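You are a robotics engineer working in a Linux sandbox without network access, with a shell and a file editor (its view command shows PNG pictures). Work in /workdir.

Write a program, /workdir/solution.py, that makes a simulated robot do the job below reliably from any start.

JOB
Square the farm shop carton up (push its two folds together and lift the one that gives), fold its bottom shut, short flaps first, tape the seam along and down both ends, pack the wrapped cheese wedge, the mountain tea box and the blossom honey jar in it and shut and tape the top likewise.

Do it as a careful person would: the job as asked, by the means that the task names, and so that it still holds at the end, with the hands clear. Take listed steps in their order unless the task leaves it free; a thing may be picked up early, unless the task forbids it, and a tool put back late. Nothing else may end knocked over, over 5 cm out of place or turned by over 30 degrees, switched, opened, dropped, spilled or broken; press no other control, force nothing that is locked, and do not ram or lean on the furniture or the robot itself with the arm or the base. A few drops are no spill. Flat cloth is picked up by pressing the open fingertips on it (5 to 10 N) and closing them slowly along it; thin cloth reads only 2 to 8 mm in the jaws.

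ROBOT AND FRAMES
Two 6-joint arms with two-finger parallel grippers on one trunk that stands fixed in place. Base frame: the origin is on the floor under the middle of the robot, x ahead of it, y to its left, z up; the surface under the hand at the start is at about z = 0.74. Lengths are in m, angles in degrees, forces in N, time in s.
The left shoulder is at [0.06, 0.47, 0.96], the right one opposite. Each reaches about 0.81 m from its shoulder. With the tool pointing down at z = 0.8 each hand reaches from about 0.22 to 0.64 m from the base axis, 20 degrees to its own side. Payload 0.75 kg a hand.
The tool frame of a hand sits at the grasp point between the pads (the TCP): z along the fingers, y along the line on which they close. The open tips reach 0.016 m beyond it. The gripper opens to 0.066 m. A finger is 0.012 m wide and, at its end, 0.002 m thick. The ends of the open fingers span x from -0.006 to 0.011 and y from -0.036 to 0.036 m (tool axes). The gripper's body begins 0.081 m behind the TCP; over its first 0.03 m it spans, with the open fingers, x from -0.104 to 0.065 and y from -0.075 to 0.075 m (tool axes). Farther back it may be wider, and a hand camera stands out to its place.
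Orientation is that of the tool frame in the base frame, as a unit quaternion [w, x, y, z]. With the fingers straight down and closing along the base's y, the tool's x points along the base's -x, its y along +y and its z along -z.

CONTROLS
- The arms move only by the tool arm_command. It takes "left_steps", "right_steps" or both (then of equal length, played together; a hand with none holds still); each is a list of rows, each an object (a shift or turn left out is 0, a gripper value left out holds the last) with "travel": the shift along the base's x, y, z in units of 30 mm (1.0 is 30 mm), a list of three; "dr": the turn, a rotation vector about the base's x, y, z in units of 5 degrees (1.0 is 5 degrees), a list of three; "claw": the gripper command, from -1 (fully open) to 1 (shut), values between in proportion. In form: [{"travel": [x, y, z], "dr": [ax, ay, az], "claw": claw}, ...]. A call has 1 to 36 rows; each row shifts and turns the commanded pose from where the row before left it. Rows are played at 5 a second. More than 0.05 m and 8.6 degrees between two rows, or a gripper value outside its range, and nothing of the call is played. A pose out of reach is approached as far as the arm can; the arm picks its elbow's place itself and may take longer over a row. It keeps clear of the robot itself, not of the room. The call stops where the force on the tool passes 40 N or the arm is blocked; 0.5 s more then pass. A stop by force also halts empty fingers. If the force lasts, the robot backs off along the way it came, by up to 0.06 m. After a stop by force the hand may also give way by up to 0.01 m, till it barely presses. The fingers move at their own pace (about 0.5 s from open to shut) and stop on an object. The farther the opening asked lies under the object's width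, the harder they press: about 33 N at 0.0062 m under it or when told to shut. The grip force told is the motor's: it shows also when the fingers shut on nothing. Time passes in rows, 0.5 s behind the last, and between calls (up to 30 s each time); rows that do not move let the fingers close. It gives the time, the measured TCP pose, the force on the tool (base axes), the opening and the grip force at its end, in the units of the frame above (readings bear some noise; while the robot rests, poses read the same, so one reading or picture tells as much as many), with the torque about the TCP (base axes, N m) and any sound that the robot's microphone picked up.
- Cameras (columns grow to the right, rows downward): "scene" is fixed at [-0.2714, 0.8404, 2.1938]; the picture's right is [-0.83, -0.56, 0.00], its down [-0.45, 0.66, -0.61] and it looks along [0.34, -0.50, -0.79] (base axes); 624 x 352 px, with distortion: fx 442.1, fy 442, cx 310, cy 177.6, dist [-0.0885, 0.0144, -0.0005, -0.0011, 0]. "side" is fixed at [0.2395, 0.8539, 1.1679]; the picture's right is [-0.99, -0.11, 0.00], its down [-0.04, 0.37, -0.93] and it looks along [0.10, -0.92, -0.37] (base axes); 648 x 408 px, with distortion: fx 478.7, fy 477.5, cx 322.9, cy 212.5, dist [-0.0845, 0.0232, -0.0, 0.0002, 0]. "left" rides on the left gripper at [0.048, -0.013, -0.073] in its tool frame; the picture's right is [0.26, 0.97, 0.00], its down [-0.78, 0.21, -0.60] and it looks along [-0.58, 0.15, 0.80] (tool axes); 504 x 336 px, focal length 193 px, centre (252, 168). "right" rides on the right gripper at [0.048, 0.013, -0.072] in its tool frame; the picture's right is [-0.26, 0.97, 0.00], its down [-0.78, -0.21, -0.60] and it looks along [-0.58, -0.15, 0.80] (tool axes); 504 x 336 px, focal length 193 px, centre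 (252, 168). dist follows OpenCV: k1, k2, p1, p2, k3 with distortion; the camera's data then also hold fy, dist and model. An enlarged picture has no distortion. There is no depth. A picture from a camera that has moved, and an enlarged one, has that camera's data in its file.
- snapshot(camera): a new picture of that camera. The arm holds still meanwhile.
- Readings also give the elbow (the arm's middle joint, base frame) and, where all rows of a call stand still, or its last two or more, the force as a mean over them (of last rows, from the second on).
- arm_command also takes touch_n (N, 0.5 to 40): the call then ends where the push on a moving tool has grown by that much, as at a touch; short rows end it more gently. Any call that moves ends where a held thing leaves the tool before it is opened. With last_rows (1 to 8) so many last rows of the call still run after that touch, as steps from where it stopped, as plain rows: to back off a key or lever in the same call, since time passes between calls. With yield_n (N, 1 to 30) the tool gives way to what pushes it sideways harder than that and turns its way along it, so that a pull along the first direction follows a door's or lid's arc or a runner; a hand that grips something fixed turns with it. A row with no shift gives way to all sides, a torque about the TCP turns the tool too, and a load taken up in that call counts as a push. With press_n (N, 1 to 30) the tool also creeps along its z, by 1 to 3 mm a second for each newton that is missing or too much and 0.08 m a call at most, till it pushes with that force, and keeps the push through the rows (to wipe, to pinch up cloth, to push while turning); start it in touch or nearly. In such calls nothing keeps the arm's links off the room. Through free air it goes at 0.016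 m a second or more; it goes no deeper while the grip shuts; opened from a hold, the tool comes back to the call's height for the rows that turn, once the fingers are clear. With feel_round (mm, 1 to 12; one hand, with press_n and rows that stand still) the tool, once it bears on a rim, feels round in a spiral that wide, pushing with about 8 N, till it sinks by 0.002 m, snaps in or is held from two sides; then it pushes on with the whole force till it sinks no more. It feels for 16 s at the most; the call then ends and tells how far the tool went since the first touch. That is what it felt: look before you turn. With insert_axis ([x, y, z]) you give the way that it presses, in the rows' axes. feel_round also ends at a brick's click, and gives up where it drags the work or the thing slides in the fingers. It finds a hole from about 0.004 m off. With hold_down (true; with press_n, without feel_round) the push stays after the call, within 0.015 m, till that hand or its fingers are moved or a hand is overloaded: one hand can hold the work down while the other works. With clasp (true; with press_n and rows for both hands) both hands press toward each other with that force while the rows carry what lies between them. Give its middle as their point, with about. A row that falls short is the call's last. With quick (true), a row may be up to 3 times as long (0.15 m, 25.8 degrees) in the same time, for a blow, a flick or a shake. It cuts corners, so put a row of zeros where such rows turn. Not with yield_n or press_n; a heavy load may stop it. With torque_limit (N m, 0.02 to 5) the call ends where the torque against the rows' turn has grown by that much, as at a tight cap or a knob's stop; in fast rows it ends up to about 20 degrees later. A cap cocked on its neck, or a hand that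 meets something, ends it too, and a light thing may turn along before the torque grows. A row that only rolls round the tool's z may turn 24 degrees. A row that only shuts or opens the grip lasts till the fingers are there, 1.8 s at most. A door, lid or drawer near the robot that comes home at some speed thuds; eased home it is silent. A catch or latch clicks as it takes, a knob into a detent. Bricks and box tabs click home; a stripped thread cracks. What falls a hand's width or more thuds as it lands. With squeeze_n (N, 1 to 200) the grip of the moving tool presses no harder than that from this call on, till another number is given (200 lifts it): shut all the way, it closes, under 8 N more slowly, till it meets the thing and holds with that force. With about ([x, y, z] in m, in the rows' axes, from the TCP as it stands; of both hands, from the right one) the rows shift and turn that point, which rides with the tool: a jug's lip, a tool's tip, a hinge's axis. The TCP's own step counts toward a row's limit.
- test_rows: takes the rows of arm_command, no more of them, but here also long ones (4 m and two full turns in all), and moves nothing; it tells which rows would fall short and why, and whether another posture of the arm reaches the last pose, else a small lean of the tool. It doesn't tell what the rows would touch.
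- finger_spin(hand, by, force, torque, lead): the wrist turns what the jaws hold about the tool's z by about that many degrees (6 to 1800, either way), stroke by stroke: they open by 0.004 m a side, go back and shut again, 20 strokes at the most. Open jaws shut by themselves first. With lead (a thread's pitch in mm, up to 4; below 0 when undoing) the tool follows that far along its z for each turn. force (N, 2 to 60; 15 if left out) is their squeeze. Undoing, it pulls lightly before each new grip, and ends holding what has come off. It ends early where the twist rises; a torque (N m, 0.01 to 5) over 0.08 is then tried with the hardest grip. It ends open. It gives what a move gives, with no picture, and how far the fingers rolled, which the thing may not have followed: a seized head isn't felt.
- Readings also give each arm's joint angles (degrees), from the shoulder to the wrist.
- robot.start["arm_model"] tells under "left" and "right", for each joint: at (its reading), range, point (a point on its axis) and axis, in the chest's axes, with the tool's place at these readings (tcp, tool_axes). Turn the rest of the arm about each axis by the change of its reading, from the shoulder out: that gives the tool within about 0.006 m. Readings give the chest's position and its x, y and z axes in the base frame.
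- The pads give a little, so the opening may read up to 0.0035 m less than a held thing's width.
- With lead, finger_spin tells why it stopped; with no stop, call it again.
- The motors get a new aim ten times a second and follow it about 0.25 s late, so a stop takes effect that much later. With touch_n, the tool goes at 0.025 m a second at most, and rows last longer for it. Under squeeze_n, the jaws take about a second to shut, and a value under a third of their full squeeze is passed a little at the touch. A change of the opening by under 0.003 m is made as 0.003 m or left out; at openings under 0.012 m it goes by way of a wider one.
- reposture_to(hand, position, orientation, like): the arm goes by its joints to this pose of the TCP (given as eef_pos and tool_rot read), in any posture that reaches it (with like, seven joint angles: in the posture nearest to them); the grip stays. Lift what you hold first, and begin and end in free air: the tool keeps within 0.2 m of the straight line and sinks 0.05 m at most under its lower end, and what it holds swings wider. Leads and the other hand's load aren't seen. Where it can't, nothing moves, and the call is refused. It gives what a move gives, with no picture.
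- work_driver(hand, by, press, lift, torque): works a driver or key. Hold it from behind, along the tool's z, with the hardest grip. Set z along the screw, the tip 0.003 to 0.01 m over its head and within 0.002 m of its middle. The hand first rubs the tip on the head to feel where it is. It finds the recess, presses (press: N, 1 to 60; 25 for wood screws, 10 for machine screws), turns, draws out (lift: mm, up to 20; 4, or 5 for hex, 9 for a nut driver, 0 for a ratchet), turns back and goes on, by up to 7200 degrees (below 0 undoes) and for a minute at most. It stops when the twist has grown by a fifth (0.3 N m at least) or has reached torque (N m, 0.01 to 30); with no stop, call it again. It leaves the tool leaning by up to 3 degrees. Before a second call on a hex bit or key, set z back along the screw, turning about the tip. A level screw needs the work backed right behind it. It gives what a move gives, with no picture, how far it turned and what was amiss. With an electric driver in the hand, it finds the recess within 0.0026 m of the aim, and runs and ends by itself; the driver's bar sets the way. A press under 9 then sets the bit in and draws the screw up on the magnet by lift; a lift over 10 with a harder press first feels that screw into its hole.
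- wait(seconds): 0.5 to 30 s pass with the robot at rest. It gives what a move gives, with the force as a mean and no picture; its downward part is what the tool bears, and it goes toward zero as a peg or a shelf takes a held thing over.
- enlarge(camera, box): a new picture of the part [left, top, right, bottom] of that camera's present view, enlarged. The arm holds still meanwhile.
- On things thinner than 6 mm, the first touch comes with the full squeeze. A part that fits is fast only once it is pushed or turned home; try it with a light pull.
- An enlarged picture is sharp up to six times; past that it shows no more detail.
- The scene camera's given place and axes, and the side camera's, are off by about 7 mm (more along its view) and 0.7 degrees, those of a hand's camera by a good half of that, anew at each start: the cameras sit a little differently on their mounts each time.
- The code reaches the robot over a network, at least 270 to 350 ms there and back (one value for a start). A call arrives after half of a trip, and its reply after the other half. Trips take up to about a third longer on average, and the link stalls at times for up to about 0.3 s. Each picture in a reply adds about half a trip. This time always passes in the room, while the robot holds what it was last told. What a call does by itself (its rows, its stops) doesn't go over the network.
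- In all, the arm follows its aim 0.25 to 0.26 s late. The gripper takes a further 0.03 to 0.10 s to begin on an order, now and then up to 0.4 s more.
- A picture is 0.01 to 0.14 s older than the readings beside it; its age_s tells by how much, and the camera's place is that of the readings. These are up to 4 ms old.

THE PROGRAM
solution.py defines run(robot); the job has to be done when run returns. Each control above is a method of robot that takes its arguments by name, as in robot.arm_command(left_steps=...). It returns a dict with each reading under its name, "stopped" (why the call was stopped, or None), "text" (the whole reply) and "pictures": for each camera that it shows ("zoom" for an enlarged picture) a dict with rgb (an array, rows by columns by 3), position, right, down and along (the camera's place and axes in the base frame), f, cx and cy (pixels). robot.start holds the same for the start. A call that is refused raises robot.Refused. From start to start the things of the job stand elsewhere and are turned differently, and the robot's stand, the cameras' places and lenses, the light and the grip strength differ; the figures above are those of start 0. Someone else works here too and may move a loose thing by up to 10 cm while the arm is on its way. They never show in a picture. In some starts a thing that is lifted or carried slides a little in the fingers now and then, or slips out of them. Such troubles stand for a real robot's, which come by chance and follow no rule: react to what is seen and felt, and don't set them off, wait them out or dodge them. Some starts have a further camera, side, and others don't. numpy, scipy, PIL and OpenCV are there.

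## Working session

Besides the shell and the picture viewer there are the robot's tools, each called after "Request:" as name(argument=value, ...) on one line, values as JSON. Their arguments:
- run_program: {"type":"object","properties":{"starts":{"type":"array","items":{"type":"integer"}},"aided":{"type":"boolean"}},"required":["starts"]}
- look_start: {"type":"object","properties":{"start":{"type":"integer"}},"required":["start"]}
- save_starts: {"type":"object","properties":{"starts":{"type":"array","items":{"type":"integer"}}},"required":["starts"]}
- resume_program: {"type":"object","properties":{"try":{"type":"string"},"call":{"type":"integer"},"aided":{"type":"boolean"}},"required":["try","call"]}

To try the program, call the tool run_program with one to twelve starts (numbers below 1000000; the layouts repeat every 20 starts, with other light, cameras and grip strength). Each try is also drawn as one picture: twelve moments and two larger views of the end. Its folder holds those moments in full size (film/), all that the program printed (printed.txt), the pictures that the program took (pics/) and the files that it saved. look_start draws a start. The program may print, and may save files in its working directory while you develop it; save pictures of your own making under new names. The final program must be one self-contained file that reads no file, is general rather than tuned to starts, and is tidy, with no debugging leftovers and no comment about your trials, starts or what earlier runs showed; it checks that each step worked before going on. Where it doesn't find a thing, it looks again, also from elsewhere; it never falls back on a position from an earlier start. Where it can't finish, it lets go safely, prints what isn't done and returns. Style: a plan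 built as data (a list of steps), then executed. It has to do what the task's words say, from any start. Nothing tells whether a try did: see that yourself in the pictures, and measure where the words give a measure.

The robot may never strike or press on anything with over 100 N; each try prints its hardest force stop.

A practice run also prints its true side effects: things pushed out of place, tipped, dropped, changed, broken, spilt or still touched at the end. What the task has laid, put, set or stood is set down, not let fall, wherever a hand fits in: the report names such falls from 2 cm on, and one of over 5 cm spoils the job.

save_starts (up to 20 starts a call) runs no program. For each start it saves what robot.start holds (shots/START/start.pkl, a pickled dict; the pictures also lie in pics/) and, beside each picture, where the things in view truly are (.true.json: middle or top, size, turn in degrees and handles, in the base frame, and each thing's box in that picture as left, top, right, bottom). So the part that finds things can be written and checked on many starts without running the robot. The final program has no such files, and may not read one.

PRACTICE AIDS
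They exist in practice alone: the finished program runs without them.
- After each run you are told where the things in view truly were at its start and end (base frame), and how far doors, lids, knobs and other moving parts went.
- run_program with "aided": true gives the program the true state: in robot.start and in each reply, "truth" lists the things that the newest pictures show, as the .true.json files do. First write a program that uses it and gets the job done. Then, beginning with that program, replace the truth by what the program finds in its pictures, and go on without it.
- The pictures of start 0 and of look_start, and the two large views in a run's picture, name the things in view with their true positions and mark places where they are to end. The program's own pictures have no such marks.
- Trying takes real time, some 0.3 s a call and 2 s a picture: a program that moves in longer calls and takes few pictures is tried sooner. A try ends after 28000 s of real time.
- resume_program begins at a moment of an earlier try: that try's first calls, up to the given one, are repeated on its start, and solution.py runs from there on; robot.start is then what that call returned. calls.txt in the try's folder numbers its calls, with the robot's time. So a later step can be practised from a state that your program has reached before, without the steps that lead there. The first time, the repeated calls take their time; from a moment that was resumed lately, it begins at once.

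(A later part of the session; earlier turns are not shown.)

```bash
cd /workdir; cat src/d5_tape.py
```

```text
# ---------------------------------------------------------------------------------------------
# Steps: the tape gun
# ---------------------------------------------------------------------------------------------

DROOP = 42                      # the gun's head sinks by this much, till its tail bears on the hand
USUAL_SEAT = vec(0.003, 0, 0.005, -4, 1, 0)     # its shift in the fingers, and its turn about its own axes
FLEX = 7                        # degrees by which it gives in the fingers, per N m
NOSE = 0.196                    # from the grip to where the head rests on the table
SKID = 0.014                    # the head slides forward as the handle is laid down
HEAD_WEIGHT = 3                 # as if it hung at the roller
WALL = END + ROLLER_RADIUS      # where the roller touches an end wall
FLAP_TOP = LONG_HINGE + BOARD / 2
FACINGS = (-90, 0, 90)          # of the near wall, the top and the far wall; on these the gun has:
TWIST = (0, -5, -10)            # a roll about its handle in the fingers
LEAN = (19, 16, 0)              # a lean onto the roller's right end
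TOE_IN = (-8, 2, 6)             # a turn about their normal
LANE = (0.015, 0.014, 0.008)    # an aim to the left of the seam, since pressing and rolling send it right
SHOVE = 0.009                   # by so much as soon as it is pressed
HOVER = vec(0.009, 0.007, -0.008)       # how far off its aim the lifted roller is when it lands well
LIFTED = 2 * ROLLER_RADIUS      # at this height it has no lean, lest it slide off its tail
WALL_RIPS = 3                   # so often the roll is heard along an end wall
SHIFTS = vec(0.011, -0.011, 0.022, -0.022)                  # across the seam, where the tape won't stick
SWUNG_OUT = Pose(vec(0.37, -0.45, 1.1), rz(199) @ DOWN)     # between these the gun is swung round
SWUNG_IN = Pose(SWUNG_OUT.p, rz(90) @ DOWN)


def take_gun(job):
    """Lifts the gun's handle in a light grip while its head stays down, and then grips it hard."""
    rig, arm = job.rig, job.rig["right"]
    rig.travel({"right": PARK["right"]}, above=ALOFT)
    find(job, GUN)
    for _ in range(5):
        fitting = (grip for grip in grips(GUN, (0, -10)) if can_hold(job, "right", GUN, job.places[GUN], grip))
        job.gun_grip = next(fitting, None)
        if job.gun_grip is None:
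            raise Failed("the tape gun is out of the right hand's reach")
        if pick_up(job, "right", GUN, job.gun_grip, 10, 0.9):
            break
    else:
        raise Failed("the tape gun could not be picked up")
    if job.gun_home is None or job.gun_left is not None and norm((job.held.taken_from - job.gun_left)[:2]) > 0.02:
        job.gun_home = job.held.taken_from
    job.gun_left = None
    arm.load = (0.15, np.zeros(3))
    rig.move(*({"right": pose} for pose in gun_lift(job, job.held.taken_from)[1:]), step=0.012, rest=2, free=0)
    rig.grip("right", 0)
    arm.load = (0.25, vec(0.04, 0, 0.05))
    rig.travel({"right": SWUNG_OUT}, above=0.97, free=0)
    job.gun_seat = USUAL_SEAT


def gun_in_hand(seat):
    pose = Pose(seat[:3] + X * 0.01, ry(-DROOP)) @ grips(GUN, [0])[0].inverted
    return Pose(np.zeros(3), turn(pose.R @ seat[3:6])) @ pose


def measure_gun(job):
    """Renews the gun's seat in the hand, and the carton's place across the seam. The left camera
    sees the roll and the carton. The right one sees the handle, but from so near that it only
    tells its direction."""
    def gun(seat):
        return [(colour, (right.tool @ gun_in_hand(seat)).place(corners)) for colour, corners in HELD_GUN]

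    def carton(values):
        return job.carton @ Pose(values[:3], rz(values[3]))

    left, right = (job.rig.look(side) for side in SIDES)
    left.known[:] = right.known[:] = True
    right.maps["tape"], right.weight = 0 * right.value, 0.3
    cameras = left.camera(), right.camera()
    seats = [USUAL_SEAT] + [job.gun_seat + (0, 0, 0, 0, 0, pitch) for pitch in (0, -7, 7)]
    fits = [fit_outline([left, right], gun, np.r_[seat, 0, 0, 0], (0.008, 0.0015, 0.004, 6, 4, 6, *[0.003] * 3),
                        (30, 15, 7, 3), lambda values: (cameras[0], cameras[1] + values[6:])) for seat in seats]
    fit = max(fits, key=lambda fit: fit.matched @ (1, right.weight))
    if fit.matched[1] < 15 or abs(fit.values[4]) > 15:
        raise Failed("the tape gun is not in the hand as it should be")
    job.gun_seat = fit.values[:6]
    job.rig["right"].contact = gun_in_hand(job.gun_seat).place(ROLLER)
    fit = fit_outline([left], lambda values: carton_parts(carton(values), 90, [90] * 4, 90), np.zeros(4),
                      (0.005, 0.008, 0.002, 2))
    if fit.support > 0.5:
        job.carton = carton(fit.values * (0, 1, 0, 1))


def gun_lift(job, place):
    """The hand's way up from the gun lying at a place, leaving the gun's head where it is."""
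    pose = table_frame(place) @ job.gun_grip.but(opening=None)
    return [pose + NOSE * (pose.R[:, 0] * (1 - cos(angle)) + Z * sin(angle)) for angle in np.linspace(0, DROOP + 10, 5)]


def return_gun(job):
    rig = job.rig
    rest, *lower, top = gun_lift(job, job.gun_home - rz(job.gun_home[2]) @ X * SKID)
    for pose in (SWUNG_IN, SWUNG_OUT)[norm(turn_of(rig["right"].aim.R @ rest.R.T)) < 60:]:
        rig.travel({"right": pose}, free=0)
    rig.travel({"right": top}, above=0.97, free=0)
    rig.move(*({"right": pose} for pose in lower[::-1]), step=0.015, free=0)
    rig["right"].load, rig["right"].contact = (0.0, TIP), TIP
    rig.move({"right": rest + Z * 0.0015}, step=0.008, rest=2, free=0)
    let_go(job)
    rig.move({"right": hover(rest)}, rest=1)


def check_gun(job):
    """Looks whether the gun lies where it was, and sets it right if it does not."""
    for _ in range(3):
        find(job, GUN)
        off = job.places[GUN] - job.gun_home
        if norm(off[:2]) < 0.03 and abs(wrap(off[2])) < 15:
            job.gun_left = job.places[GUN]
            return
        take_gun(job)
        return_gun(job)
    raise Failed("the tape gun is not back in its place")


def facing_at(along, height):
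    return np.sign(along) * np.interp(height, (0, ROLLER_RADIUS), (90, 0))


def gun_at(job, along, height, pitch, force=(0, 0, 0)):
    """The right hand's waypoint for the roller's middle at a place along the seam and a height over
    the flaps, the handle raised by pitch and the roller pressing with a force. Lean and toe-in keep
    the gun's tail against the hand; the lean is less where the wrist would straighten."""
    facing = facing_at(along, height)
    twist, most, toe_in, lane = (np.interp(facing, FACINGS, values) for values in (TWIST, LEAN, TOE_IN, LANE))
    most = np.interp(height, (ROLLER_RADIUS, LIFTED), (most, -3))
    in_hand = gun_in_hand(job.gun_seat * (1, 0, 1, 0, 1, 0) + (0, 0, 0, twist, 0, 0))
    ahead, _, normal = ry(facing).T
    middle, push = vec(along, lane, FLAP_TOP + height) + job.nudge + job.trim, job.carton.R @ force
    hands = []
    for lean in np.arange(min(most, 0), most + 0.5):
        roller = job.carton @ Pose(middle + normal * ROLLER_HALF * abs(sin(lean)),
                                   turn(-toe_in * normal) @ turn(lean * ahead) @ ry(pitch) @ rx(90))
        hand = roller @ (in_hand.inverted + -ROLLER)
        flex = turn(FLEX * np.cross(roller.p - hand.p, push + Z * HEAD_WEIGHT))
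        hand = Pose(hand.p, flex @ hand.R, push=push)
        joints = true_joints("right", hand, job.rig["right"].errors)
        if hands and joints is not None and joints[4] - job.rig["right"].errors[4] < 14:
            break
        hands.append(hand)
    return {"right": hands[-1]}


def roller_seen(job, hand):
    return (job.carton.inverted @ hand @ gun_in_hand(job.gun_seat)).place(ROLLER)


def trim_aim(job, station, gains, offset=0):
    """Looks, and corrects the aim by how far the roller would miss a station if it were sent there."""
    measure_gun(job)
    arm, (along, height) = job.rig["right"], station[:2]
    goal = vec(along, np.interp(facing_at(along, height), FACINGS, LANE) - SHOVE, FLAP_TOP + height) + job.nudge
    miss = roller_seen(job, gun_at(job, *station)["right"] @ arm.aim.inverted @ arm.pose) - goal - offset
    job.trim -= np.clip(miss, -0.025, 0.025) * gains
    return miss


def roll(job, *stations, step=0.004):
    """Moves the gun, and returns what the tape was heard to do: "rip" as it comes off the roll,
    "snap" as it parts."""
    job.rig.heard = ""
    job.rig.move(*(gun_at(job, *station) for station in stations), step=step, swing=step * 500, rest=2, free=0)
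    sounds = re.findall("rip|snap", job.rig.heard)
    job.stuck |= "rip" in sounds and len(stations[-1]) > 3
    return sounds


def gun_lag(job):
    return job.rig["right"].lag @ job.carton.R


def pressing(station, share):
    return *station[:3], station[3] * share


def lifted(station):
    along, height, pitch, force = station
    return along - 0.012 * np.sign(force[0]), height - 0.007 * np.sign(force[2]), pitch


def slipped_off(job, station):
    return gun_lag(job) @ station[3] > 0.012 * norm(station[3])


def set_roller(job, station, watched, onward=None):
    """Presses the roller on, and returns the sounds. Just past an edge, it feels its way onward or
    back till it neither slips off that edge nor tears the tape by leaving a gap. Where it is
    watched, it is then slid to where it should be, but set down anew where it has skipped a part
    of the seam or its end may be in it."""
    gap, sounds, on_top = False, [], station[1] > 0
    for attempt in range(8):
        roll(job, lifted(station), step=0.008)
        if watched and on_top and attempt == 0:
            trim_aim(job, lifted(station), 1, HOVER)
        news = roll(job, pressing(station, 0), step=0.008) + roll(job, station, step=0.008)
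        slipped = slipped_off(job, station)
        sounds, gap = sounds + news, not slipped and ("snap" in news or gap and not news)
        if onward is not None and (slipped or gap):
            roll(job, lifted(station), step=0.008)
            job.nudge += 0.005 * onward * (1 if slipped else -1)
        elif not watched:
            return sounds
        else:
            along, across, _ = trim_aim(job, station, 0.8 * (station[3] == 0))
            if along > -0.007 and across < 0.009 or not on_top or attempt > 3:
                return sounds + roll(job, station)
    raise Failed("the roller would not stay on the carton")


def trials(job, shifts):
    """Yields the factor for the roller's force, for one try after another. Where the tape has
    stuck it tries again harder, and else it shifts the aim across the seam."""
    lane, untried, share = job.nudge[1], list(shifts), 1
    for attempt in range(10):
        job.stuck = False
        yield share
        if job.stuck and (attempt == 0 or job.nudge[1] != lane):
            lane, untried, share = job.nudge[1], list(shifts), 1.2
            continue
        untried = [shift for shift in untried if abs(lane + shift) < 0.035]
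        if not untried:
            break
        job.nudge[1], share = lane + untried.pop(0), 1.15
    raise Failed("the tape would not stick")


def tape_wall(job, stations, watched, onward=None):
    """Rolls up or down an end wall till enough tape has come off the roll in one piece, and returns
    the station where it has. If it only began too late, it begins again from farther back."""
    for share in trials(job, SHIFTS):
        for _ in range(3):
            sounds, heard = set_roller(job, pressing(stations[0], share), watched, onward)[-1:], 0
            for at, station in enumerate(stations[1:], 1):
                news = roll(job, pressing(station, share))
                sounds, heard = sounds + news, at if news else heard
                on_top = onward is not None and slipped_off(job, station)
                if on_top or at - heard > 5:
                    break
                if sounds[-WALL_RIPS:] == ["rip"] * WALL_RIPS:
                    return station
            roll(job, lifted(stations[0] if on_top else station), step=0.008)
            if not on_top and (not heard or at - heard > 4):
                break
            job.nudge[2] += 0.005 * np.sign(stations[0][1] - stations[1][1]) * (-1 if on_top else 1)


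def tape_seam(job, stations, watched, onward=None):
    """Rolls along the seam to the last station or the seam's end, and returns where the tape was
    last heard. Where it falls silent or tears, the roller goes back there for another try."""
    heard = 0
    for share in trials(job, -SHIFTS):
        first = max(heard - 1, 0)
        set_roller(job, pressing(stations[first], share), watched, None if first else onward)
        level, patience = -np.inf, 0.048
        for at, station in list(enumerate(stations))[first + 1:]:
            along, sounds = station[0], roll(job, pressing(station, share))
            if "snap" in sounds:
                break
            if sounds:
                heard, patience = at, 0.034
            level = max(level, gun_lag(job)[2]) if along < -0.085 else -np.inf
            silence, dropped = stations[heard][0] - along, gun_lag(job)[2] < level - 0.0035
            at_end = sounds and along + gun_lag(job)[0] < -0.086
            if (at_end or dropped or station is stations[-1]) and silence < 0.03:
                return stations[heard][0]
            if dropped or silence > patience:
                break
            if watched and at == first + 4:
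                trim_aim(job, pressing(station, share), 0.8 * Y)
        roll(job, lifted(station), step=0.008)


def cut_tape(job, last):
    """Tips the gun over its roller till the blade meets the wall and the tape is heard to snap."""
    roll(job, (-WALL, last[1] + 0.006, last[2], X * 2))
    job.nudge[2] = 0
    for height, pitch in itertools.product((-0.048, -0.038), (45, 51, 57, 63)):
        if roll(job, (-WALL, height, pitch, X * (3 if pitch < 50 else 4)))[-1:] == ["snap"]:
            return
    raise Failed("the tape was not cut")


def tape_far_end(job):
    """The handle stands steeply here, to clear the left hand."""
    rig, job.nudge, job.trim = job.rig, np.zeros(3), np.zeros(3)
    rig.travel({"right": SWUNG_IN}, free=0)
    rig.travel(gun_at(job, WALL + 0.015, LIFTED, 72), free=0)
    measure_gun(job)
    rig.move(gun_at(job, WALL + 0.015, -0.046, 76), step=0.012, rest=2)
    tape_wall(job, [(WALL, height, 76, X * -9) for height in np.arange(-0.046, -0.003, 0.006)], watched=True)
    measure_gun(job)
    job.carton += job.carton.R @ X * (roller_seen(job, rig["right"].pose)[0] - WALL)
    job.nudge[2] = job.trim[2] = 0
    job.trim[0] -= 0.008
    roll(job, (WALL + 0.003, -0.012, 76))
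    trim_aim(job, (WALL + 0.003, -0.012, 76), X)
    roll(job, (WALL + 0.004, 0.004, 75), (END + 0.002, 0.02, 73))
    seam = [(along, ROLLER_RADIUS, 72, Z * -10) for along in np.arange(0.103, 0.015, -0.007)]
    job.taped_to = tape_seam(job, seam, watched=True, onward=-X) + job.nudge[0] + job.trim[0]


def tape_near_end(job):
    """The left hand makes way while the tape holds the flaps, and then steadies the carton from
    behind the gun."""
    rig = job.rig
    pitches = (15, 15) if job.carton.p[2] > UPRIGHT else (24, 39)       # to clear the platform

    def seam(first, last, spacing):
        return [(along, ROLLER_RADIUS, np.interp(along, (-0.11, 0.04), (35, 46)), Z * -10)
                for along in np.arange(first, last, -spacing)]

    left = rig["left"].aim.but(push=np.zeros(3))
    rig.move({"left": left.back(0.025)}, {"left": left + job.carton.R @ vec(-0.01, 0.15, 0.05)}, step=0.015, free=0)
    job.nudge[0] = job.trim[0] = job.trim[2] = 0
    roll(job, *((job.taped_to, LIFTED, pitch) for pitch in range(72, 45, -5)), step=0.008)
    job.taped_to = tape_seam(job, seam(job.taped_to + 0.008, -0.075, 0.007), watched=False)
    hold = tips_at(job.carton.place((0.01, 0.02, FLAP_TOP)), leaning(-124, 45, 170), TIP - Y * WIDE / 2, opening=WIDE)
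    rig.travel({"left": raised("left", hold + job.carton.R @ vec(0, 0.12, 0.07), 0)}, free=0)
    rig.move({"left": hold + job.carton.R @ vec(0, 0.02, 0.04)}, {"left": hold + Z * 0.01}, rest=2)
    rig.move({"left": hold.but(push=Z * -14)}, step=0.003, rest=2, free=0)
    last = tape_seam(job, seam(job.taped_to, -0.16, 0.004), watched=False)
    wall = [(-WALL, height, np.interp(height, (-0.06, -0.02), pitches[::-1]), X * 7)
            for height in np.arange(-0.018, -0.07, -0.006)]
    roll(job, (last, LIFTED, 35), (-WALL - 0.015, LIFTED, 35), step=0.008)
    rig.move({"left": hold.but(push=job.carton.R @ vec(-3, 0, -14))}, rest=1, free=0)
    cut_tape(job, tape_wall(job, wall, watched=False, onward=-Z))
    rig.move(gun_at(job, -WALL - 0.025, -0.03, 50), gun_at(job, -WALL - 0.03, 0.04, 50), step=0.01, free=0)
    rig.move({"left": hold.back(0.07)}, step=0.015, free=0)
    rig.travel({"left": PARK["left"]}, above=ALOFT)


def bare_spots(job, side, spots, normal):
    """How many of some spots on a face of the carton are seen to have no tape on them, looking
    just like the card on either side."""
    rig, middle = job.rig, job.carton.place(spots.mean(0))
    clear = job.carton.p[2] + FLAP_TOP + 0.04

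    def facing(pose):
        sight = pose.place(rig[side].camera.p) - middle
        return sight @ job.carton.R @ normal / norm(sight)

    poses = viewpoints(rig[side], middle, vec(0.22, 0.28) + 0.35 * np.ptp(spots[:, 0]), clear, (25, 35, 45), 0.1, 0.61)
    best = max(map(facing, poses), default=0)
    if best < 0.2:
        return 0
    rig.travel({side: nearest(side, [pose for pose in poses if facing(pose) > best - 0.08])}, above=clear)
    view = rig.look(side)
    rig.travel({side: PARK[side]}, above=clear)
    pixels = view.project(job.carton.place(spots + vec(0.011, -0.011, 0.045, -0.045)[:, None, None] * Y))
    tones = np.array([sample(view.saturation, pixels), np.log(sample(view.value, pixels) + 1)])
    in_sight = sample(view.past_fingers.astype(float), pixels).min(0) > 0.9
    return int((in_sight & (np.linalg.norm(tones[:, :2] - tones[:, 2:], axis=0).min(0) < 0.07)).sum())


def check_tape(job):
    measure_carton(job, (90, 90, 90, 90))
    job.rig.travel(PARK, above=ALOFT)
    down = FLAP_TOP - vec(0.015, 0.032, 0.05)
    faces = [("seam", "left", block(np.linspace(-0.1, 0.1, 12), [0], [FLAP_TOP]), Z),
             ("near end", "left", block([-END], [0], down), -X),
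             ("far end", "right", block([END], [0], down), X)]
    for name, side, spots, normal in faces:
        if bare_spots(job, side, spots, normal):
            raise Failed(f"the tape has a gap at the {name}")
```

```bash
cd /workdir; cat src/a_geom.py src/b_arms.py
```

```text
"""Squares, tapes, packs and closes the farm shop carton with a two-armed robot.

The robot calibrates its arms on the flat carton, finds every thing by fitting a model's outline
to the pictures of its hand cameras, and works through PLAN, checking each step as it goes.
Lengths are in metres, angles in degrees, forces in newtons.
"""
import itertools
import re
from dataclasses import dataclass, field, replace
from functools import partial

import cv2
import numpy as np
from scipy.ndimage import binary_fill_holes, map_coordinates
from scipy.optimize import least_squares
from scipy.spatial import ConvexHull
from scipy.spatial.transform import Rotation


class Failed(Exception):
    """A step could not be done, or its check showed that it had not worked."""


# ---------------------------------------------------------------------------------------------
# Geometry
# ---------------------------------------------------------------------------------------------

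X, Y, Z = np.eye(3)
DOWN = np.diag([-1.0, 1.0, -1.0])       # fingers straight down, closing along y
TABLE = 0.74
SIDES = {"left": 1, "right": -1}


def vec(*values):
    return np.array(values, float)


def sin(angle):
    return np.sin(np.radians(angle))


def cos(angle):
    return np.cos(np.radians(angle))


def norm(v):
    return float(np.linalg.norm(v))


def wrap(angle, period=360):
    return (angle + period / 2) % period - period / 2


def heading(v):
    return float(np.degrees(np.arctan2(v[1], v[0])))


def rx(angle):
    c, s = cos(angle), sin(angle)
    return np.array([[1, 0, 0], [0, c, -s], [0, s, c]])


def ry(angle):
    c, s = cos(angle), sin(angle)
    return np.array([[c, 0, s], [0, 1, 0], [-s, 0, c]])


def rz(angle):
    c, s = cos(angle), sin(angle)
    return np.array([[c, -s, 0], [s, c, 0], [0, 0, 1]])


def turn(rotation_vector):
    return cv2.Rodrigues(np.radians(np.asarray(rotation_vector, float)))[0]


def turn_of(matrix):
    return np.degrees(Rotation.from_matrix(matrix).as_rotvec())


def leaning(toward, tilt, yaw):
    """A hand turned by yaw whose fingers lean from the vertical by tilt, toward a heading."""
    return turn(tilt * vec(sin(toward), -cos(toward), 0)) @ rz(yaw) @ DOWN


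def block(*ranges):
    return np.array(list(itertools.product(*ranges)), float)


def rounded(xs, ys, zs, radius):
    """A block with rounded edges."""
    ball = block((-1, 0, 1), (-1, 0, 1), (-1, 0, 1))
    ball = ball[ball.any(1)]
    cores = block(*((low + radius, high - radius) for low, high in (xs, ys, zs)))
    points = (cores[:, None] + radius * ball / np.linalg.norm(ball, axis=1, keepdims=True)).reshape(-1, 3)
    return points[ConvexHull(points).vertices]


def drum(x, y, radius, zs, corners=24):
    angles = np.arange(corners) * 360 / corners
    return np.array([[x + radius * cos(a), y + radius * sin(a), z] for z in zs for a in angles])


@dataclass(frozen=True)
class Pose:
    """A pose of a tool; as a waypoint it may also set the opening and a force to push with."""
    p: np.ndarray
    R: np.ndarray
    opening: float = None
    push: np.ndarray = field(default_factory=lambda: np.zeros(3))

    def __add__(self, shift):
        return replace(self, p=self.p + shift)

    def __matmul__(self, inner):
        return replace(inner, p=self.place(inner.p), R=self.R @ inner.R)

    def but(self, **changes):
        return replace(self, **changes)

    def place(self, points):
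        return np.asarray(points) @ self.R.T + self.p

    def back(self, distance):
        return self + self.R[:, 2] * -distance

    @property
    def inverted(self):
        return Pose(-self.p @ self.R, self.R.T)


# ---------------------------------------------------------------------------------------------
# The arms' kinematics and the shape of a hand
# ---------------------------------------------------------------------------------------------

SHOULDER = {"left": vec(0.06, 0.47, 0.96), "right": vec(0.06, -0.47, 0.96)}
JOINT_SIGN = {"left": vec(-1, 1, 1, -1, 1, -1), "right": np.ones(6)}
UPPER_ARM, FOREARM, HAND = vec(0.0596, 0, 0.3), 0.3, 0.1997
EASY_RANGE = vec((-120, 120), (-40, 66), (28, 146), (-160, 160), (13, 112), (-162, 162))
STRETCH = 0.6                           # the farthest that a wrist is sent from its shoulder
WIDE = 0.066
TIP = vec(0.0025, 0, 0.016)             # midway between the two fingertips
HAND_POINTS = np.concatenate([
    block([-0.003, 0.008], [-0.035, 0.035], [0.016]),                   # fingertips
    block([-0.012, 0.016], [-0.044, 0.044], [-0.006]),
    block([-0.024, 0.024], [-0.059, 0, 0.059], [-0.04]),                # knuckles
    block([-0.03, 0.03], [-0.076, -0.038, 0, 0.038, 0.076], [-0.078]),  # rail
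    block([-0.115, -0.07], [-0.022, 0.022], [-0.1, -0.143]),            # camera bracket
    block([-0.035, 0.035], [-0.035, 0.035], [-0.14, -0.2])])            # wrist
HAND_CAMERA = block([0.065], [-0.026, 0.026], [-0.081])


def chain(side, q):
    """The tool's pose, and a point on each joint's axis with that axis, for joint angles q."""
    base = rz(q[0])
    upper = base @ ry(q[1])
    fore = upper @ ry(q[2] - 90)
    rolled = fore @ rx(q[3])
    hand = rolled @ ry(q[4])
    shoulder = SHOULDER[side]
    elbow = shoulder + upper @ UPPER_ARM
    wrist = elbow + fore[:, 0] * FOREARM
    pose = Pose(wrist + hand[:, 0] * HAND, hand @ rx(q[5]) @ ry(90))
    points = np.array([shoulder, shoulder, elbow, wrist, wrist, wrist])
    return pose, points, np.array([Z, base[:, 1], base[:, 1], fore[:, 0], rolled[:, 1], hand[:, 0]])


def forward(side, q):
    return chain(side, q)[0]


def inverse(side, pose):
    """The joint angles for a pose, with the elbow up and the wrist bent down; None if too far."""
    w = pose.p - pose.R[:, 2] * HAND - SHOULDER[side]
    out, upper = np.hypot(w[0], w[1]), norm(UPPER_ARM)
    spread = (upper ** 2 + w @ w - FOREARM ** 2) / (2 * upper * norm(w))
    if spread > 1:
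        return None
    slant = np.degrees(np.arctan2(out, w[2]) - np.arccos(spread))
    q1, q2 = heading(w), slant - heading(UPPER_ARM[[2, 0]])
    pitch = heading([out - upper * sin(slant), upper * cos(slant) - w[2]])
    m = (rz(q1) @ ry(pitch)).T @ pose.R @ ry(-90)
    q5 = np.degrees(np.arccos(np.clip(m[0, 0], -1, 1)))
    return vec(q1, q2, pitch + 90 - q2, heading([-m[2, 0], m[1, 0]]), q5, heading([m[0, 2], m[0, 1]]))


def reachable(side, *poses):
    """Whether the arm takes these poses with room to spare in every joint."""
    joints = [inverse(side, pose) for pose in poses]
    return all(q is not None and (q > EASY_RANGE[:, 0]).all() and (q < EASY_RANGE[:, 1]).all()
               for q in joints)


def tips_at(point, R, spot=TIP, **more):
    """The pose that puts a spot of the hand, by default between the fingertips, on a point."""
    return Pose(np.asarray(point, float) - R @ spot, R, **more)


def lowest(pose):
    return pose.place(HAND_POINTS)[:, 2].min()


def raised(side, pose, height):
    """The pose lifted till no part of the hand is below a height, and drawn in to stay in reach."""
    return drawn_in(side, pose + Z * max(0, height - lowest(pose)), STRETCH - 0.005)


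def drawn_in(side, pose, stretch=STRETCH):
    outward = (pose.back(HAND).p - SHOULDER[side]) * (1, 1, 0)
    rise = pose.back(HAND).p[2] - SHOULDER[side][2]
    return pose + outward * min(0, np.sqrt(max(stretch ** 2 - rise ** 2, 0)) / norm(outward) - 1)


# ---------------------------------------------------------------------------------------------
# Moving the arms
# ---------------------------------------------------------------------------------------------

JOINT_PLAY = vec(0.16, 0.56, 0.48, 0.19, 0.24, 0.18)    # degrees by which a joint trails its order
JOINT_SAG = vec(0, 0.09, 0.07, 0.5, 0.4, 1.0)           # degrees per N m of the arm's own weight
JOINT_GIVE = vec(0.45, 0.2, 0.2, 0.6, 0.55, 0.8)        # degrees per N m of a load or a push
ROWS_PER_CALL = 36

# An arm's errors: its joints' offsets, its base's tilt and shift, its camera's turn and shift.
OFFSETS, BASE_TILT, BASE_SHIFT = slice(0, 6), slice(6, 8), slice(8, 11)
CAMERA_TURN, CAMERA_SHIFT = slice(11, 14), slice(14, 17)
ERROR_SPREAD = np.r_[2, 0.5, 0.5, 3, 3, 3, [0.25] * 2, [0.003] * 3, [0.35] * 3, [0.003] * 3]


def true_pose(side, joints, errors):
    tool, tilt = forward(side, joints + errors[OFFSETS]), turn([*errors[BASE_TILT], 0])
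    return Pose(SHOULDER[side] + errors[BASE_SHIFT] + tilt @ (tool.p - SHOULDER[side]), tilt @ tool.R)


def true_joints(side, pose, errors):
    back = turn([*errors[BASE_TILT], 0]).T
    return inverse(side, Pose(SHOULDER[side] + back @ (pose.p - SHOULDER[side] - errors[BASE_SHIFT]),
                              back @ pose.R))


def joint_torques(side, q, forces):
    """The torque on each joint from (point, force, number of joints that carry it) entries."""
    _, points, axes = chain(side, q)
    torques = np.zeros(6)
    for point, force, carried_by in forces:
        torques[:carried_by] += (axes * np.cross(point - points, force)).sum(1)[:carried_by]
    return torques


def own_weight(side, q):
    pose, (shoulder, _, elbow, wrist, _, _), _ = chain(side, q)
    masses = [(0.3 * shoulder + 0.7 * elbow, 0.8, 2), (0.65 * elbow + 0.35 * wrist, 0.32, 3),
              (0.2 * elbow + 0.8 * wrist, 0.41, 4), (pose.place([0, 0, -0.16]), 0.12, 5),
              (pose.place([-0.02, 0, -0.09]), 0.6, 6)]
    return joint_torques(side, q, [(at, -9.81 * mass * Z, n) for at, mass, n in masses])


class Arm:
    """One arm: turns true poses into orders, allowing for its joints' offsets, play and give."""

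    def __init__(self, side, start):
        self.side = side
        self.errors = np.zeros_like(ERROR_SPREAD)
        self.load = (0.0, TIP)          # mass in the hand, and where it acts
        self.contact = TIP              # where pushes act
        self.take_reading(start)
        self.restart()
        self.order = forward(side, self.joints - JOINT_SAG * own_weight(side, self.joints))
        self.camera = mounting(self, start["pictures"][side])

    def take_reading(self, reply):
        side = self.side
        w, x, y, z = reply[side + "_tool_rot"]
        self.read = Pose(vec(*reply[side + "_eef_pos"]), Rotation.from_quat([x, y, z, w]).as_matrix())
        self.joints = np.delete(vec(*reply[side + "_joint angles"]), 2) * JOINT_SIGN[side]
        self.opening = reply[side + "_grip_width"]

    def restart(self):
        """After a stop the robot takes the pose that it has reached as its order."""
        self.order, self.aim = self.read, self.pose
        self.drag, self.trim = np.zeros(6), np.zeros(6)

    @property
    def pose(self):
        return true_pose(self.side, self.joints, self.errors)

    @property
    def lag(self):
        """How far the tool is from where it was sent."""
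        return self.pose.p - self.aim.p

    def correct(self, share):
        error = np.r_[self.lag, turn_of(self.pose.R @ self.aim.R.T)]
        if norm(error[:3]) < 0.04:
            self.trim -= share * error

    def row_to(self, target):
        """The row that takes the tool to a nearby true pose."""
        side = self.side
        before, q = true_joints(side, self.aim, self.errors), true_joints(side, target, self.errors)
        if q is None:
            raise Failed(f"a pose is out of the {side} arm's reach")
        if before is not None:
            self.drag = np.clip(self.drag + wrap(q - before) / 0.3, -1, 1)
        mass, middle = self.load
        effort = joint_torques(side, q, [(target.place(self.contact), target.push, 6),
                                         (target.place(middle), 9.81 * mass * Z, 6)])
        wanted = forward(side, q - self.errors[OFFSETS] + JOINT_PLAY * self.drag
                         - JOINT_SAG * own_weight(side, q) + JOINT_GIVE * effort)
        shift = wanted.p + self.trim[:3] - self.order.p
        spin = turn_of(turn(self.trim[3:]) @ wanted.R @ self.order.R.T)
        shift *= min(1, 0.049 / (norm(shift) + 1e-9))
        spin *= min(1, 8.5 / (norm(spin) + 1e-9))
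        self.order, self.aim = Pose(self.order.p + shift, turn(spin) @ self.order.R), target
        row = {"travel": (shift / 0.03).tolist(), "dr": (spin / 5).tolist()}
        if target.opening is not None:
            row["claw"] = claw(target.opening)
        return row


def mounting(arm, picture):
    """The pose of a hand's camera in its tool frame."""
    tool = forward(arm.side, arm.joints)
    axes = Rotation.from_matrix(np.array([picture[key] for key in ("right", "down", "along")]).T)
    return Pose(tool.R.T @ (picture["position"] - tool.p), tool.R.T @ axes.as_matrix())


def claw(opening):
    return float(np.clip(1 - 2 * opening / WIDE, -1, 1))


def between(a, b, share):
    return Pose(a.p + (b.p - a.p) * share, turn(turn_of(b.R @ a.R.T) * share) @ a.R, b.opening,
                a.push + (b.push - a.push) * share)


class Rig:
    """Both arms and the robot's controls."""

    def __init__(self, robot):
        self.robot = robot
        self.arms = {side: Arm(side, robot.start) for side in SIDES}
        self.heard = ""

    def __getitem__(self, side):
        return self.arms[side]

    def send(self, control, **arguments):
        try:
            reply = getattr(self.robot, control)(**arguments)
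        except self.robot.Refused as refusal:
            raise Failed(f"the robot refused a call: {refusal}")
        for arm in self.arms.values():
            arm.take_reading(reply)
        self.heard += reply["text"].partition("heard")[2].partition("\n")[0]
        return reply

    def move(self, *ways, step=0.03, swing=7, rest=0, free=0.5, must=True):
        """Moves in straight lines through waypoints, each a dict of poses by side.

        step and swing limit each row, and rest adds rows that stand still. free is the share of
        the remaining error that later moves make up for: 0 where a hand touches something.
        Returns whether the move ran to its end; with must, a stop is a failure.
        """
        last = {side: self[side].aim for way in ways for side in way}
        rows = []
        for way in ways:
            count = max(1, *(int(np.ceil(max(norm(pose.p - last[side].p) / step,
                                             norm(turn_of(pose.R @ last[side].R.T)) / swing) - 1e-6))
                             for side, pose in way.items()))
            rows += [{side: between(last[side], way.get(side, last[side]), k / count) for side in last}
                     for k in range(1, count + 1)]
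            last.update(way)
        if any(norm(drawn_in(side, pose).p - pose.p) > 0.03 for row in rows for side, pose in row.items()):
            raise Failed("a move leads out of the arms' reach")
        rows = [{side: drawn_in(side, pose) for side, pose in row.items()} for row in rows + [last] * rest]
        shortfalls = 0
        while rows:
            reply = self.send("arm_command", **{side + "_steps": [self[side].row_to(row[side])
                                                                  for row in rows[:ROWS_PER_CALL]] for side in last})
            short = re.search(r"out of reach.*?row (\d+)", reply["text"])
            rows, shortfalls = rows[int(short[1]) if short else ROWS_PER_CALL:], shortfalls + bool(short)
            if short or reply["stopped"]:
                for side in last:
                    self[side].restart()
            astray = short and not rows and any(norm(self[side].pose.p - last[side].p) > 0.012 for side in last)
            if astray or shortfalls > 6 or reply["stopped"] and not short:
                if must:
                    raise Failed("an arm was stopped on its way")
                return False
        for side in last:
            self[side].correct(free)
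        return True

    def travel(self, targets, above=0.0, free=0.5):
        """Swings by the joints to far poses, with the hands no lower than at either end of the way.

        Each hand first rises to the height `above`, and comes down from there at the end.
        """
        starts = {side: self[side].aim for side in targets}
        high = [{side: raised(side, pose, above) for side, pose in end.items()} for end in (starts, targets)]
        ends = {side: [inverse(side, end[side]) for end in high] for side in targets}
        if any(q is None for pair in ends.values() for q in pair):
            raise Failed("a pose is out of the arms' reach")
        count = int(max(np.abs(b - a).max() for a, b in ends.values()) / 5) + 1
        ways = [{side: pose.but(opening=None, push=np.zeros(3)) for side, pose in high[0].items()}]
        for k in range(1, count + 1):
            ways.append({})
            for side, (a, b) in ends.items():
                pose = forward(side, a + (b - a) * k / count)
                floor = min(lowest(end[side]) for end in high)
                ways[-1][side] = raised(side, pose.but(opening=targets[side].opening), floor)
        ways += [{side: between(high[1][side], pose, k / 10) for side, pose in targets.items()}
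                 for k in range(1, 10) if any(high[1][side].p[2] > pose.p[2] + 0.1 for side, pose in targets.items())]
        self.move(*ways, targets, step=0.03, swing=8, rest=2, free=free)

    def grip(self, side, opening, squeeze=200):
        """Sets the opening, waits for the fingers and returns the opening that they reached."""
        rows = [{"claw": claw(opening)}] + [{}] * (2 if opening else 6)
        for _ in range(3):
            reply = self.send("arm_command", **{side + "_steps": rows}, squeeze_n=squeeze)
            if not reply["stopped"] and "out of reach" not in reply["text"]:
                break
            self[side].restart()
        return self[side].opening

    def wait(self, seconds):
        self.send("wait", seconds=seconds)

    def look(self, side):
        return View(self[side], self.robot.snapshot(camera=side)["pictures"][side])
```

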